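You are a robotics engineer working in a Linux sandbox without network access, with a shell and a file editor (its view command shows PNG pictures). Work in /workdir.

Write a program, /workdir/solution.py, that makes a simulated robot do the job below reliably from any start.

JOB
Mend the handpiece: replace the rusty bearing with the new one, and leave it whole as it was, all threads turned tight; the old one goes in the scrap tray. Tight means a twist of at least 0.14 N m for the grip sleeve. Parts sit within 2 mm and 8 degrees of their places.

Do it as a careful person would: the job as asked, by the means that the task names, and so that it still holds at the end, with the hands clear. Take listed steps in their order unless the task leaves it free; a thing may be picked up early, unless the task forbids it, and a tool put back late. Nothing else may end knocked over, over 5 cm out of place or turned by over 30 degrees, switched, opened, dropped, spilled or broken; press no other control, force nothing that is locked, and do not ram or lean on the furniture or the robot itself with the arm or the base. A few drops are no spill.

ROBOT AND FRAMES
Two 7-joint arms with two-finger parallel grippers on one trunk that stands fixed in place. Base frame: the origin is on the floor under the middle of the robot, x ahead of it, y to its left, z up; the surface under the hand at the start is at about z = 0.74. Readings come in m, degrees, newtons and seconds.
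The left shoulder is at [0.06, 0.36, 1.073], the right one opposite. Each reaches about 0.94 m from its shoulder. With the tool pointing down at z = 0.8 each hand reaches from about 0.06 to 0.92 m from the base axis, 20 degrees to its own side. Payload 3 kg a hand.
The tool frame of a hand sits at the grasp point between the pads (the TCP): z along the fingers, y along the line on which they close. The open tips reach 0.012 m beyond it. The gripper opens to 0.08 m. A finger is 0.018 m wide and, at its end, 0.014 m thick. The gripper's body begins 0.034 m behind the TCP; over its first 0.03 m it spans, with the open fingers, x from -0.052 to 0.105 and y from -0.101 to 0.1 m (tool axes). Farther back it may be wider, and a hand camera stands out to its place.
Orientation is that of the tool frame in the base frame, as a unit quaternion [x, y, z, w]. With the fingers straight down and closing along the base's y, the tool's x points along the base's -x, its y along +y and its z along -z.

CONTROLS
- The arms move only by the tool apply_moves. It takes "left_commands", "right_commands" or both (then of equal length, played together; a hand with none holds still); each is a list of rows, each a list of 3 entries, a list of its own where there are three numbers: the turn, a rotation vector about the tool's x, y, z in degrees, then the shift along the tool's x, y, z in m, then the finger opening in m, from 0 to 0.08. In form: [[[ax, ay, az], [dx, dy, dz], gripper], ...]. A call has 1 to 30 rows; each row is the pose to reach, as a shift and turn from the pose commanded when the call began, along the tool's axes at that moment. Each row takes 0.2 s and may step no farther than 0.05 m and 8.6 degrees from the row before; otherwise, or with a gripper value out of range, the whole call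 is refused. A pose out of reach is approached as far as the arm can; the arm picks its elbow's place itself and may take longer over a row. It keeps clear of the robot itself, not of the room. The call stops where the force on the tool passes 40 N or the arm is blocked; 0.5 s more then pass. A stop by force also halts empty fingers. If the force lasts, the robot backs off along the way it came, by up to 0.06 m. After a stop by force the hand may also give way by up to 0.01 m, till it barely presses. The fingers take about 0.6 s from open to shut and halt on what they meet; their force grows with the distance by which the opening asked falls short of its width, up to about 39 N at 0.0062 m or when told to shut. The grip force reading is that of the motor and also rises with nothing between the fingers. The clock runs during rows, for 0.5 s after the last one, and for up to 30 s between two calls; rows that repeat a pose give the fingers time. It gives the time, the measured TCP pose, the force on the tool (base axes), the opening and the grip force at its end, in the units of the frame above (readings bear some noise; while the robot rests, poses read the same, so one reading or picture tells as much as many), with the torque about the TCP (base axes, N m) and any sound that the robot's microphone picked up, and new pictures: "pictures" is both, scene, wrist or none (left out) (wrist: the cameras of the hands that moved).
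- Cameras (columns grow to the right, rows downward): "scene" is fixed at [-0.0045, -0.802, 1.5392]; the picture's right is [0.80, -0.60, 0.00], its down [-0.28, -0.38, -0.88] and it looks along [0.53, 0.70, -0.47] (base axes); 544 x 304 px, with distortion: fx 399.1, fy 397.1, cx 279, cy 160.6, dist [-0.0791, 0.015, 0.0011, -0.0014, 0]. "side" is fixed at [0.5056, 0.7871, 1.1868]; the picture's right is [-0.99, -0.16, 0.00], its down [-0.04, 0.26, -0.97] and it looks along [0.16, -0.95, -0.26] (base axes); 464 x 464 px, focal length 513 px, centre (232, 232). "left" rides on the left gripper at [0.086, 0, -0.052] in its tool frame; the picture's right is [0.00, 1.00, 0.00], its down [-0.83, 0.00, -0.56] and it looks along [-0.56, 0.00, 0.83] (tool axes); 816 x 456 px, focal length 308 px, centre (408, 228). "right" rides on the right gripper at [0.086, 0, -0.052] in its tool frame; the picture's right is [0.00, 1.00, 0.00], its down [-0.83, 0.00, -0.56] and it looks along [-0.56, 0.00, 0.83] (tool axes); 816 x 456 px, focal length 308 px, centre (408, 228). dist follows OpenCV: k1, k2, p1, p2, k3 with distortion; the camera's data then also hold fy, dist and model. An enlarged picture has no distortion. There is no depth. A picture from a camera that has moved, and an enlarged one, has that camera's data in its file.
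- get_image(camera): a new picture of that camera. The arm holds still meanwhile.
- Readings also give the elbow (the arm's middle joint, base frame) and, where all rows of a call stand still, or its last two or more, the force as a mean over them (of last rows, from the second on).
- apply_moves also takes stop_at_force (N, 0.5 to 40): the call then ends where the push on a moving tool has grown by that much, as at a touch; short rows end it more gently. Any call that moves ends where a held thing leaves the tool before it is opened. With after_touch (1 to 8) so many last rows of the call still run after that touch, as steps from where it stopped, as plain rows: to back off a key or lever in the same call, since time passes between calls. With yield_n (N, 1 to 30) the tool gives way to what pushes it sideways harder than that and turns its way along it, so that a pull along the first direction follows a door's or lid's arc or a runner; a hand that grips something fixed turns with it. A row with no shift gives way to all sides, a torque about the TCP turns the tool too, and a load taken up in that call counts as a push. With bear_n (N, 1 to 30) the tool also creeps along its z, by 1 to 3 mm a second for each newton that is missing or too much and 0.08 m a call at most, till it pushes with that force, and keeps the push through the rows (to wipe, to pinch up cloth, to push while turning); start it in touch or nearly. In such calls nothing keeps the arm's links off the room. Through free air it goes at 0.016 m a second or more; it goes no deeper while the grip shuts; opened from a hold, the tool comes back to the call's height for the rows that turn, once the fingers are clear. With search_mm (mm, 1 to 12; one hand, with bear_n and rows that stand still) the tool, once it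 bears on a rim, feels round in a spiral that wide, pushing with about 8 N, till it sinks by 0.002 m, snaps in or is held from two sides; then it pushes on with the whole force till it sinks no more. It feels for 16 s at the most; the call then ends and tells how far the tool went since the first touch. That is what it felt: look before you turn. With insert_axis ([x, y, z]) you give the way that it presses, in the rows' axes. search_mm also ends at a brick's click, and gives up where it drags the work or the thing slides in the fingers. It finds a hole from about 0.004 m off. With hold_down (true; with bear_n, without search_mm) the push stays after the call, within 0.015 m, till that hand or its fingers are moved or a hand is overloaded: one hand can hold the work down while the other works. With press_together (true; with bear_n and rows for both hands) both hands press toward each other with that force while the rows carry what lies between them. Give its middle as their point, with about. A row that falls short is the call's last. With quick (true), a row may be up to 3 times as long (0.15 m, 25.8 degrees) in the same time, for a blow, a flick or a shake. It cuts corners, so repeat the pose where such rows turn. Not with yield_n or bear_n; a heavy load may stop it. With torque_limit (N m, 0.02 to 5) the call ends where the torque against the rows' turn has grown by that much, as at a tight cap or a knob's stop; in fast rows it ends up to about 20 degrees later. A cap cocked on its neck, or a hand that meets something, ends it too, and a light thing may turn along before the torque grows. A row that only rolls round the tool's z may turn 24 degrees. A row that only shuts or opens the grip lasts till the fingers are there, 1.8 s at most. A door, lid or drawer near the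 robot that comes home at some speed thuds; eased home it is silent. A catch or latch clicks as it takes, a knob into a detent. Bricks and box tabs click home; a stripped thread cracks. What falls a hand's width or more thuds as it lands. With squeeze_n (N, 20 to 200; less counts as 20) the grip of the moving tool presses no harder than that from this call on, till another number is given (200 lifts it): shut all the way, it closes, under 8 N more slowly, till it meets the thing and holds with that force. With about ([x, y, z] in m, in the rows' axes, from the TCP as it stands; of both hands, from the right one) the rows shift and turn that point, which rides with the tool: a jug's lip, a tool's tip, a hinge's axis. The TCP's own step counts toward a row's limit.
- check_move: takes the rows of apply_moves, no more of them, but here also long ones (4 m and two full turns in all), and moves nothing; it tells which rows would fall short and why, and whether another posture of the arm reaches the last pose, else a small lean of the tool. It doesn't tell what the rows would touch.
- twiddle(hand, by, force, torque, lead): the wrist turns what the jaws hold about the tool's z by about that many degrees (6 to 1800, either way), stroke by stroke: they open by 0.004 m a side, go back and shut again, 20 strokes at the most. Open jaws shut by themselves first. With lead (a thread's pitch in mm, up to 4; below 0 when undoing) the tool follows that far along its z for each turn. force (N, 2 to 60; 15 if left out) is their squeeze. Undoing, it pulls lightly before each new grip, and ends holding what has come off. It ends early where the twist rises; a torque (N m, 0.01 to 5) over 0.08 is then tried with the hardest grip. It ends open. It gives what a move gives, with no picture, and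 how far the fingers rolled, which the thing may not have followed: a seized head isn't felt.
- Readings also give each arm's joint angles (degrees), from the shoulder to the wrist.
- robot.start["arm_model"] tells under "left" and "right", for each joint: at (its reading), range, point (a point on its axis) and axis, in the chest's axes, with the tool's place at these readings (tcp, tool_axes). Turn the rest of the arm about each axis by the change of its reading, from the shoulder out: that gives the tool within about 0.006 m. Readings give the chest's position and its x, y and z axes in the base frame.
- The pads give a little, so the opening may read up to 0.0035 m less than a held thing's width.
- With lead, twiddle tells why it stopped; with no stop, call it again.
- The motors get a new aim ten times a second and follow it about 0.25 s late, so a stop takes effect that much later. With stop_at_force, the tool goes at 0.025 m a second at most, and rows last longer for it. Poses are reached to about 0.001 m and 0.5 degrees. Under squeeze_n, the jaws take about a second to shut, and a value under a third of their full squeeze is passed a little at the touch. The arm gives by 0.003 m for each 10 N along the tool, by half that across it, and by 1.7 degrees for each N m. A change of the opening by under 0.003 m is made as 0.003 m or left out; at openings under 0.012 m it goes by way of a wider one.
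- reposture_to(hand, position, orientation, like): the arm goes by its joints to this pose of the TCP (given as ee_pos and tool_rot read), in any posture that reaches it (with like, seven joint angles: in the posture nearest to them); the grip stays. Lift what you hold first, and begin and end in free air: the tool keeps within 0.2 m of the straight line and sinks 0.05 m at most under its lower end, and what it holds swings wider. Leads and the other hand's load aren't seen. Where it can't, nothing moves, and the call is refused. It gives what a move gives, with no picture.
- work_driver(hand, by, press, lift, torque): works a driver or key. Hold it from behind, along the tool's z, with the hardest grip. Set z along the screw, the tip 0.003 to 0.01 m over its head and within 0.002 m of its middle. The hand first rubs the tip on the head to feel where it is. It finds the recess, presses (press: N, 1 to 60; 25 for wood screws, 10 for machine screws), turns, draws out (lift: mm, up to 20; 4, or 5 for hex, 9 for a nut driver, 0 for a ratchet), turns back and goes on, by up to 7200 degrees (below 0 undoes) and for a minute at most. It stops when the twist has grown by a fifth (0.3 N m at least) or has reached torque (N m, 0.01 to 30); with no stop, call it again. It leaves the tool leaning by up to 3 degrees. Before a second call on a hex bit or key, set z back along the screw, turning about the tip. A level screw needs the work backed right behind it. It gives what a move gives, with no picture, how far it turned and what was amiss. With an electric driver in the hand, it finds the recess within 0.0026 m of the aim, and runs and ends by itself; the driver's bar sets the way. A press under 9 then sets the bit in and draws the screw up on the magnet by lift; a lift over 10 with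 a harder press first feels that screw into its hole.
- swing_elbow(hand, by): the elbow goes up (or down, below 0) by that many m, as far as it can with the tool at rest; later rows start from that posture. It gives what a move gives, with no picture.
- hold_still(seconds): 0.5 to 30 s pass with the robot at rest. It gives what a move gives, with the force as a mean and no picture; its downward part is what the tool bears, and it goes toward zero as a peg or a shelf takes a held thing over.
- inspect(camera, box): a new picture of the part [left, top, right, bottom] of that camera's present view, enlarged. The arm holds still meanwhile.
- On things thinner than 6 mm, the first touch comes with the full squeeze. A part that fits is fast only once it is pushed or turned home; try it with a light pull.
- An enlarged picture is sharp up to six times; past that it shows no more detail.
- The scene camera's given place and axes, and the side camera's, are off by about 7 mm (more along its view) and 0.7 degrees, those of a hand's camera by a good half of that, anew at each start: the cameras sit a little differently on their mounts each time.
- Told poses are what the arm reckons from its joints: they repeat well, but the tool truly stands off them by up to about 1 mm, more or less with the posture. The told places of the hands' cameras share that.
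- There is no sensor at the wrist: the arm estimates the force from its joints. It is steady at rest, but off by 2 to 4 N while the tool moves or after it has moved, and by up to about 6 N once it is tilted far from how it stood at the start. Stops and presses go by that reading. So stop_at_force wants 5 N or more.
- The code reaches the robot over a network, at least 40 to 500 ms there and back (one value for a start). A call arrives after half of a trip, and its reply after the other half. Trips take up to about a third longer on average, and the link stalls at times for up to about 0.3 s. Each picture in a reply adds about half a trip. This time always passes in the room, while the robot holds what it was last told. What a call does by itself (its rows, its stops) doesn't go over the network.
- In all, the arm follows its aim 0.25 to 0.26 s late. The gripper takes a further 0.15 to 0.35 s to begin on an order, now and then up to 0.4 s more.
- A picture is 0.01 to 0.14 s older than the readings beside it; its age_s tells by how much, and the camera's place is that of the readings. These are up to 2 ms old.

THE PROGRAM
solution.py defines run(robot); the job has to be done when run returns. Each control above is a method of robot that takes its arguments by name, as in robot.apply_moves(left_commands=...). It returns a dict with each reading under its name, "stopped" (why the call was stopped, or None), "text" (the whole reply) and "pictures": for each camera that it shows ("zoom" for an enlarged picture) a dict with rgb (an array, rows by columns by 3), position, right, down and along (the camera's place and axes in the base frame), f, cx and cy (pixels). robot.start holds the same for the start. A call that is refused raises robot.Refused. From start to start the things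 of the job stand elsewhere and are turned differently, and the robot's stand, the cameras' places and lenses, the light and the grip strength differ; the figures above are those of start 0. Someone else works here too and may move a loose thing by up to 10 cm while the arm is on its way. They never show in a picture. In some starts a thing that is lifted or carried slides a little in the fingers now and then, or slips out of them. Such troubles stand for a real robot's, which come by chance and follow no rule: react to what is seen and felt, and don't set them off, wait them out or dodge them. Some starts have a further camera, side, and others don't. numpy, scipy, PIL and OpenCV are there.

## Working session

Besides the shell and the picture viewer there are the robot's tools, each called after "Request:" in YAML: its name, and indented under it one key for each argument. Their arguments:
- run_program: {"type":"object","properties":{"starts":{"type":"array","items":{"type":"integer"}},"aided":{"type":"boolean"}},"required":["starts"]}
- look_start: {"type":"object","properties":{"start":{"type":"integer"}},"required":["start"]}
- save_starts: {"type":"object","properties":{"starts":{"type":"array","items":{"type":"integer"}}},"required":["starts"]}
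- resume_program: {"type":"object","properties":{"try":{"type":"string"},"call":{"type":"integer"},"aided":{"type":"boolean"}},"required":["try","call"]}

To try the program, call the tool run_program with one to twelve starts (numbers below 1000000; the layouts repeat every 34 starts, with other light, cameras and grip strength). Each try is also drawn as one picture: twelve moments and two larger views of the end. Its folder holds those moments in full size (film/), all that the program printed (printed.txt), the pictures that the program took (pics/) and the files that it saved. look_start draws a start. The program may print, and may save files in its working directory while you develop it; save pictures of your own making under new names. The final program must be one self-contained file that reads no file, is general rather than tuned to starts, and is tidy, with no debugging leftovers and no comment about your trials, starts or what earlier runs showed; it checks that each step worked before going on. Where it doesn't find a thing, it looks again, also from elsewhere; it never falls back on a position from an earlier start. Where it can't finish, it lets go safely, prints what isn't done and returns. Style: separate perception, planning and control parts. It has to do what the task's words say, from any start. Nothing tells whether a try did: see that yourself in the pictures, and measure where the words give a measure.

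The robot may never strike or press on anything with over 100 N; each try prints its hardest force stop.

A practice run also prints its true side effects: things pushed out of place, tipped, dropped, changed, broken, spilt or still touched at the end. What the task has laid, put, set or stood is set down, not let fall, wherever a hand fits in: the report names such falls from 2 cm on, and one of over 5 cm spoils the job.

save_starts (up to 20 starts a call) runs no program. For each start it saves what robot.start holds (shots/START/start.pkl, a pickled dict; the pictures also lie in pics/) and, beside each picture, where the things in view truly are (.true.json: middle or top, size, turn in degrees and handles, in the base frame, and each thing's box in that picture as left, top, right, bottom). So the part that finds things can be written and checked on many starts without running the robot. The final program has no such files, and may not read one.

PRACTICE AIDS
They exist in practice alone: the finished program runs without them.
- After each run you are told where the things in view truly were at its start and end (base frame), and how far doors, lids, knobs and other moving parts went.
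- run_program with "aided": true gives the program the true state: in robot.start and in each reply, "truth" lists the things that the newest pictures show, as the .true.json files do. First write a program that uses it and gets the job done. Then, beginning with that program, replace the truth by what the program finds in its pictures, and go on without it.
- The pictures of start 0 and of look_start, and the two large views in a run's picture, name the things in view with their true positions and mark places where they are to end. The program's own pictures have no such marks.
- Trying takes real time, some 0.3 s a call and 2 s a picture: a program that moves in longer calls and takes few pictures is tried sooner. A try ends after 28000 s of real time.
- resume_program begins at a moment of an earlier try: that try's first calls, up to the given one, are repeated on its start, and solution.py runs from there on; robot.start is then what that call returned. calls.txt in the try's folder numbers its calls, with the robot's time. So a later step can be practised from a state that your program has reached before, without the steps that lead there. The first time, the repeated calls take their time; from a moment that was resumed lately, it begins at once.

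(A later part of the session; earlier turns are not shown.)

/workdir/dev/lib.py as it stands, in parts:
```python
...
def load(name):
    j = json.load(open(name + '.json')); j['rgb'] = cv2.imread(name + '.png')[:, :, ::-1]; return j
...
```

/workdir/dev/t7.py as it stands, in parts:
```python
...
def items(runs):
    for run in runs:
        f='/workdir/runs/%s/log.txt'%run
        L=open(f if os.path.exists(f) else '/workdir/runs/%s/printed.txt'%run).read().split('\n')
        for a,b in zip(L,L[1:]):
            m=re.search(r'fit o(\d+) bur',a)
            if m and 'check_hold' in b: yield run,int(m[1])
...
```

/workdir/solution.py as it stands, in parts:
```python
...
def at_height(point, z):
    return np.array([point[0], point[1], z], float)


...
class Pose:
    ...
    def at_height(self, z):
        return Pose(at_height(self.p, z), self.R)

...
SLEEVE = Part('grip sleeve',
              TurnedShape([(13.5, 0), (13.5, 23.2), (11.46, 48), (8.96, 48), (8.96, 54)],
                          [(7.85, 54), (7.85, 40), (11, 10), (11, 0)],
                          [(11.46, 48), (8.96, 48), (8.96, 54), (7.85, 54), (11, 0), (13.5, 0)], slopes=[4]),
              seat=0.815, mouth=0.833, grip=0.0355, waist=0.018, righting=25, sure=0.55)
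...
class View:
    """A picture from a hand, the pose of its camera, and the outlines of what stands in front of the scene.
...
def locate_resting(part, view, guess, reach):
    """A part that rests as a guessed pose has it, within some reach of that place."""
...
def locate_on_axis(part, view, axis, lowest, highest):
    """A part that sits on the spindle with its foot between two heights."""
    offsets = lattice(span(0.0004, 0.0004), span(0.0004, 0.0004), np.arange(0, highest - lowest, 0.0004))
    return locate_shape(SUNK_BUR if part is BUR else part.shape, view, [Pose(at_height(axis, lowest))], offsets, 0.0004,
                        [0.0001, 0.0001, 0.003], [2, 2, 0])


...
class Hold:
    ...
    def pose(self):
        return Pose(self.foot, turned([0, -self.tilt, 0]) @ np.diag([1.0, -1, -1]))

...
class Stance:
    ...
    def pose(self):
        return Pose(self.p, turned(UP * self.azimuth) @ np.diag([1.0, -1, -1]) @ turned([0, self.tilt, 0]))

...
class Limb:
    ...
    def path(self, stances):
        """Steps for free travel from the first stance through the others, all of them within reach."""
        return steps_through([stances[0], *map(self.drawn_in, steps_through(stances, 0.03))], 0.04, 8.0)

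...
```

View /workdir/v/pair_d.jpg

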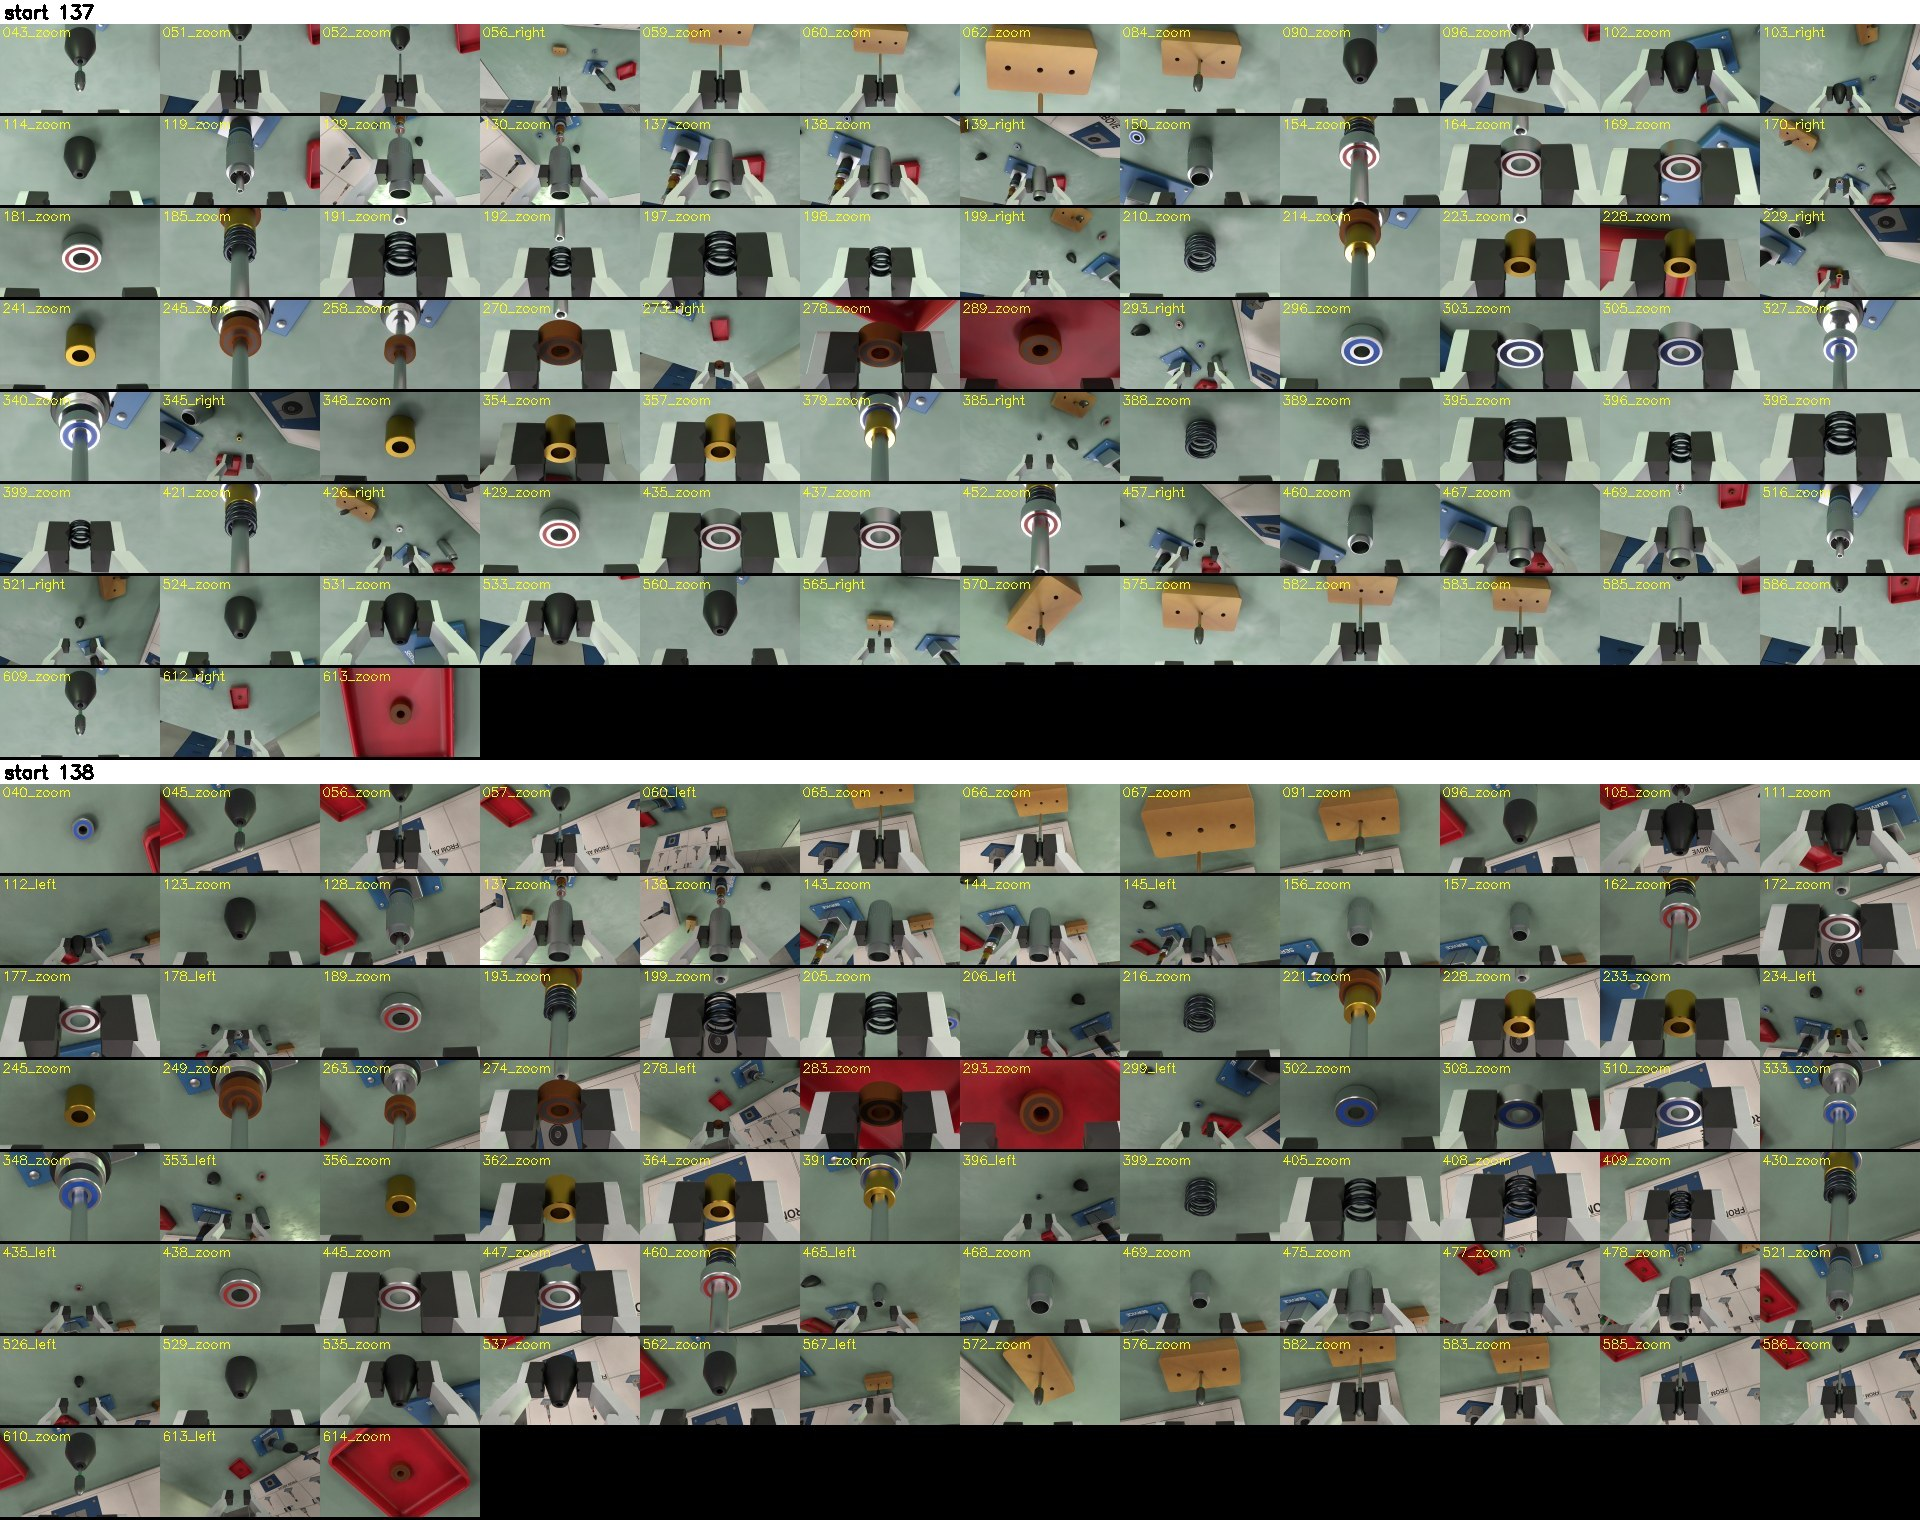

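```bash
cd /workdir && grep -n "^class View" -A32 solution.py; grep -n "^def locate_on_axis" -A16 solution.py
```

```text
366:class View:
367-    """A picture from a hand, the pose of its camera, and the outlines of what stands in front of the scene.
368-
369-    The camera's place is reckoned from that of the TCP, so that what is seen and where the hand goes agree.
370-    """
371-
372-    def __init__(self, picture, tcp, mount):
373-        self.rgb = np.asarray(picture['rgb'], np.float32)
374-        axes = np.column_stack([picture['right'], picture['down'], picture['along']])
375-        self.tool = Pose(tcp, Rotation.from_matrix(axes).as_matrix() @ CAMERA_MOUNT.R.T)
376-        self.camera = self.tool @ mount
377-        self.table_tint = np.zeros(3)
378-        self.f = float(picture['f'])
379-        self.centre = np.array([picture['cx'], picture['cy']], float) - 0.5
380-        self.blind = np.zeros(self.rgb.shape[:2], np.uint8)
381-
382-    def project(self, points):
383-        local = self.camera.local(points)
384-        return self.centre + self.f * local[..., :2] / np.maximum(local[..., 2:], 1e-3)
385-
386-    def on_level(self, pixels, z):
387-        """Where the rays through the pixels meet a horizontal plane."""
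388-        slopes = (np.asarray(pixels, float) - self.centre) / self.f
389-        rays = np.concatenate([slopes, np.ones_like(slopes[..., :1])], -1) @ self.camera.R.T
390-        return self.camera.p + rays * (z - self.camera.p[2]) / np.minimum(rays[..., 2:], -1e-3)
391-
392-    def pixels_per_metre(self, point):
393-        return self.f / max(self.camera.local(point)[2], 0.02)
394-
395-    def cover(self, corners):
396-        """Mark the outline of a convex body as hiding what lies behind it."""
397-        hull = cv2.convexHull(np.clip(self.project(corners), -9999, 9999).astype(np.int32))
398-        cv2.fillConvexPoly(self.blind, hull, 1)
812:def locate_on_axis(part, view, axis, lowest, highest):
813-    """A part that sits on the spindle with its foot between two heights."""
814-    offsets = lattice(span(0.0004, 0.0004), span(0.0004, 0.0004), np.arange(0, highest - lowest, 0.0004))
815-    return locate_shape(SUNK_BUR if part is BUR else part.shape, view, [Pose(at_height(axis, lowest))], offsets, 0.0004,
816-                        [0.0001, 0.0001, 0.003], [2, 2, 0])
817-
818-
819-@dataclass(frozen=True)
820-class Hold:
821-    """How a part sits in the fingers: its foot in the tool frame, and the hand's tilt that sets it upright."""
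822-    part: Part
823-    foot: np.ndarray
824-    tilt: float
825-    askew: bool = False     # it is not held square, so it is only good for laying down again
826-
827-    @staticmethod
828-    def of(part, tool, pose):
```

```bash
cd /workdir && cat > dev/sleeve_check.py <<'EOF'
import sys,json,glob,os,re
sys.dont_write_bytecode=True
sys.path.insert(0,'/workdir')
import numpy as np, cv2
import solution as S
axes={133:(.74,.17),134:(.74,.22),135:(.74,.22),136:(.69,.07),137:(.66,-.07),138:(.74,.12),139:(.74,.17),140:(.79,.07),141:(.79,.12),142:(.69,.07),143:(.69,.17),144:(.79,.17)}
pairs={134:(121,536),136:(122,544),137:(119,516),138:(128,521),139:(126,542),140:(124,709),141:(125,566),142:(124,521),143:(124,581),144:(125,554)}
def view(s,n):
    b=f'runs/064_start{s}/pics/{n:03d}_zoom'
    p=json.load(open(b+'.json')); p['rgb']=cv2.imread(b+'.png')[...,::-1]
    v=S.View(p,np.zeros(3),S.CAMERA_MOUNT); v.camera=S.Pose(np.array(p['position']),v.camera.R); return v
for s,(a,b) in pairs.items():
    va,vb=view(s,a),view(s,b); ax=np.array([*axes[s],0.])
    first=S.locate_resting(S.SLEEVE,va,S.Pose(S.at_height(ax,S.SLEEVE.seat)),0.004)
    ax=S.at_height(first.pose.p,0)
    fits=[S.locate_on_axis(S.SLEEVE,v,ax,S.SLEEVE.seat-0.003,S.SLEEVE.seat+0.006) for v in (va,vb)]
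    print(s,'after-before %.2f mm'%((fits[1].pose.p[2]-fits[0].pose.p[2])*1e3),'support',[round(f.support,2) for f in fits],'camera moved mm',np.round((vb.camera.p-va.camera.p)*1e3,1))
EOF
python3 dev/sleeve_check.py
```

```text
134 after-before 0.09 mm support [0.74, 0.75] camera moved mm [-0.4 -0.2  1.3]
136 after-before 0.09 mm support [0.65, 0.72] camera moved mm [-0.1  0.3  2.6]
137 after-before -0.04 mm support [0.73, 0.78] camera moved mm [-0.8 -0.3  3. ]
138 after-before 0.03 mm support [0.74, 0.71] camera moved mm [0.9 0.9 2.3]
139 after-before -0.02 mm support [0.75, 0.75] camera moved mm [-0.3  0.   2.9]
140 after-before 0.10 mm support [0.67, 0.67] camera moved mm [0.7 1.6 4.2]
141 after-before -1.18 mm support [0.42, 0.43] camera moved mm [-0.8  0.8  6.8]
142 after-before -0.26 mm support [0.73, 0.76] camera moved mm [-0.8 -0.4  0.7]
143 after-before -0.71 mm support [0.71, 0.75] camera moved mm [-0.4  0.   1.6]
144 after-before 3.51 mm support [0.37, 0.4] camera moved mm [ 0.4 -0.2  2.3]
```

View /workdir/v/pair_c.jpg

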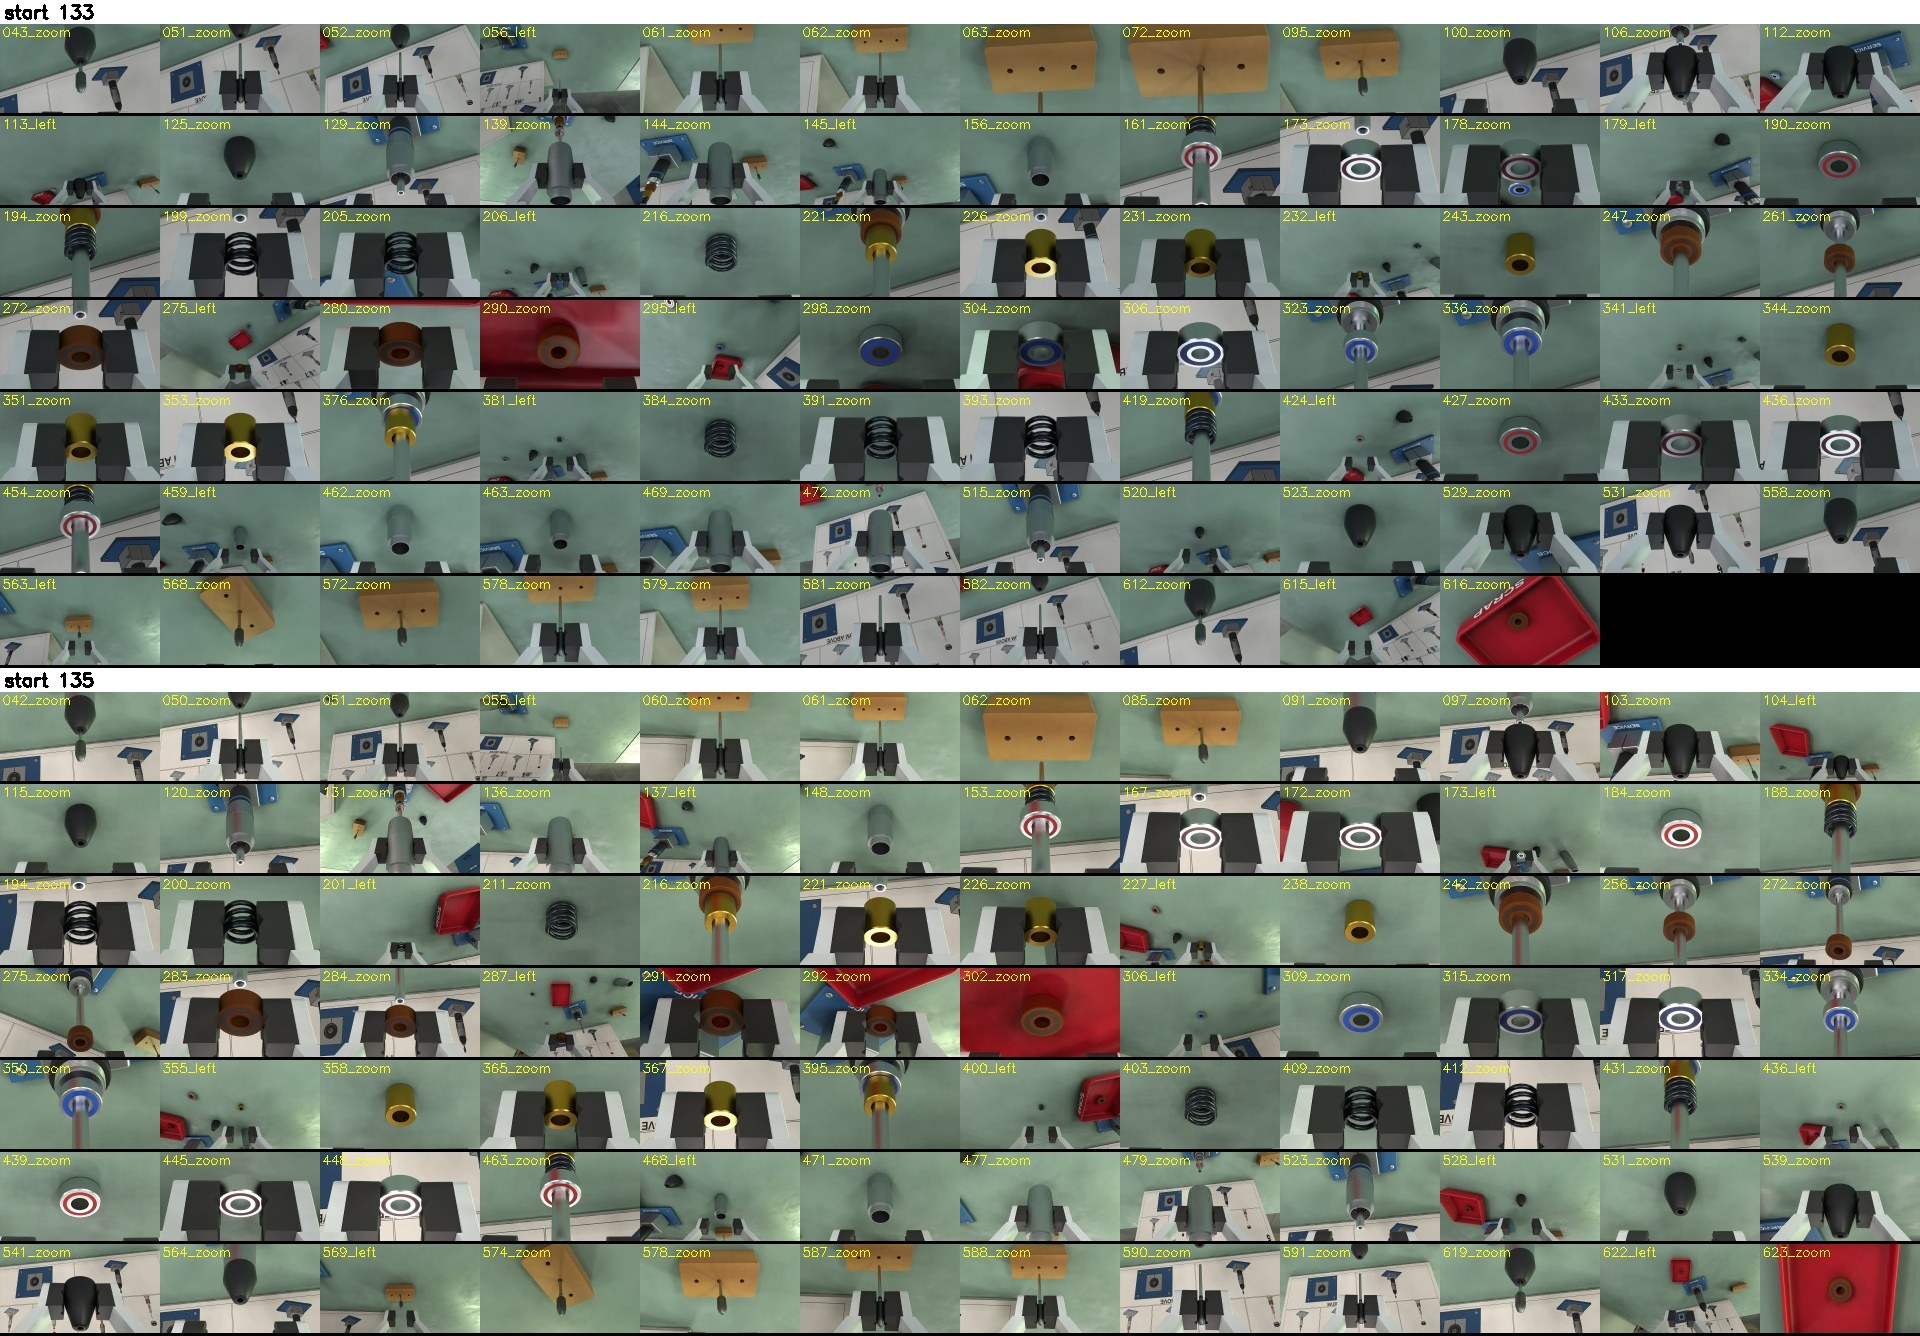

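View /workdir/v/pair_e.jpg

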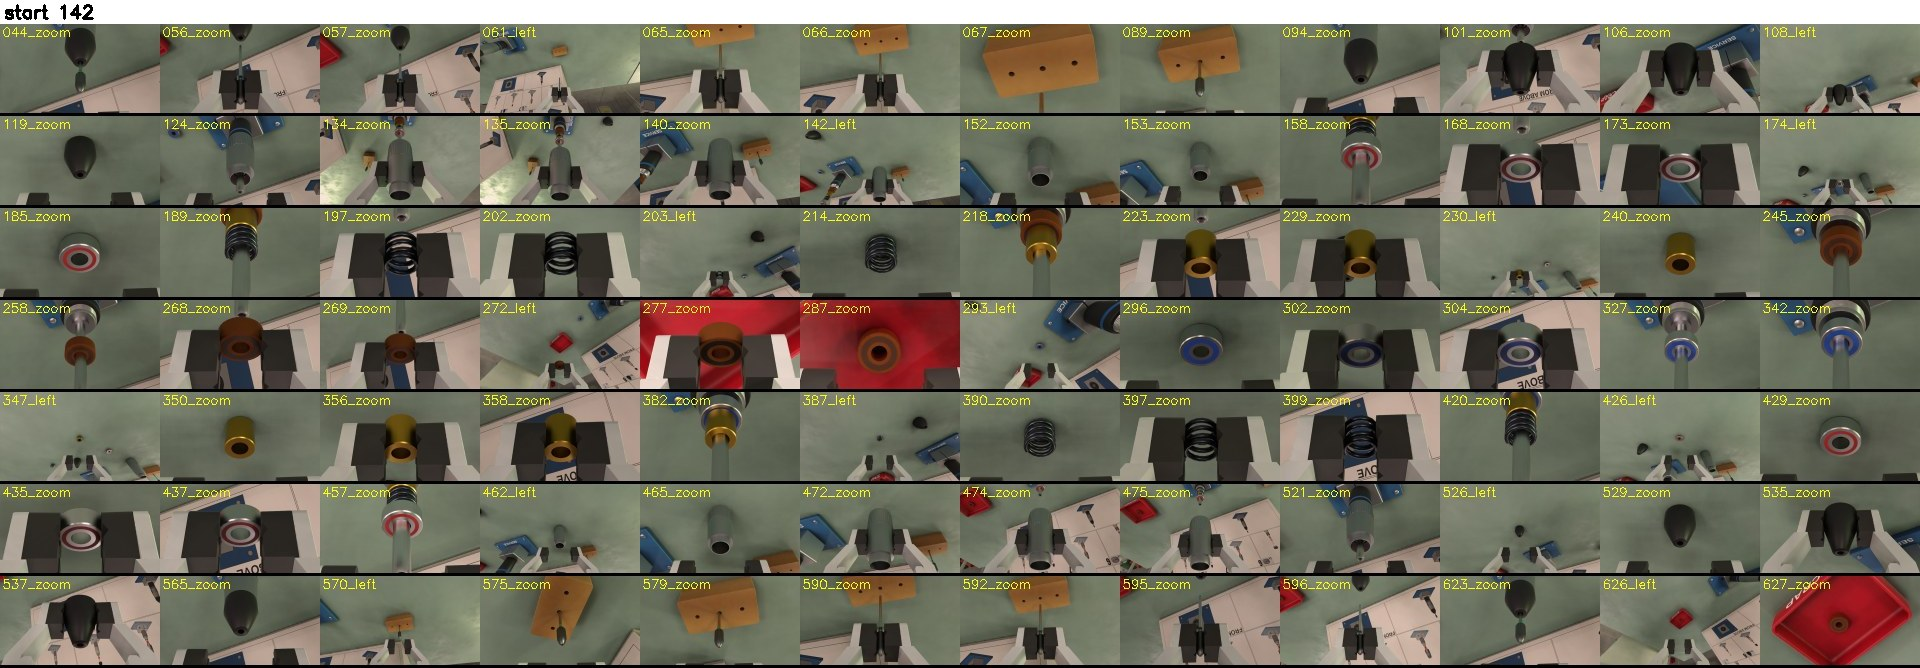

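```bash
cd /workdir && md5sum solution.py runs/064_start133/solution.py runs/064_start144/solution.py; grep -n "^import\|^from" solution.py
```

```text
c4a467da0b50908fafacf3497dee0d59  solution.py
c4a467da0b50908fafacf3497dee0d59  runs/064_start133/solution.py
c4a467da0b50908fafacf3497dee0d59  runs/064_start144/solution.py
6:from contextlib import suppress
7:from copy import copy
8:from dataclasses import dataclass, field, replace
9:from functools import cached_property
10:from itertools import islice
12:import cv2
13:import numpy as np
14:from scipy import ndimage
15:from scipy.spatial.distance import cdist
16:from scipy.spatial.transform import Rotation
```

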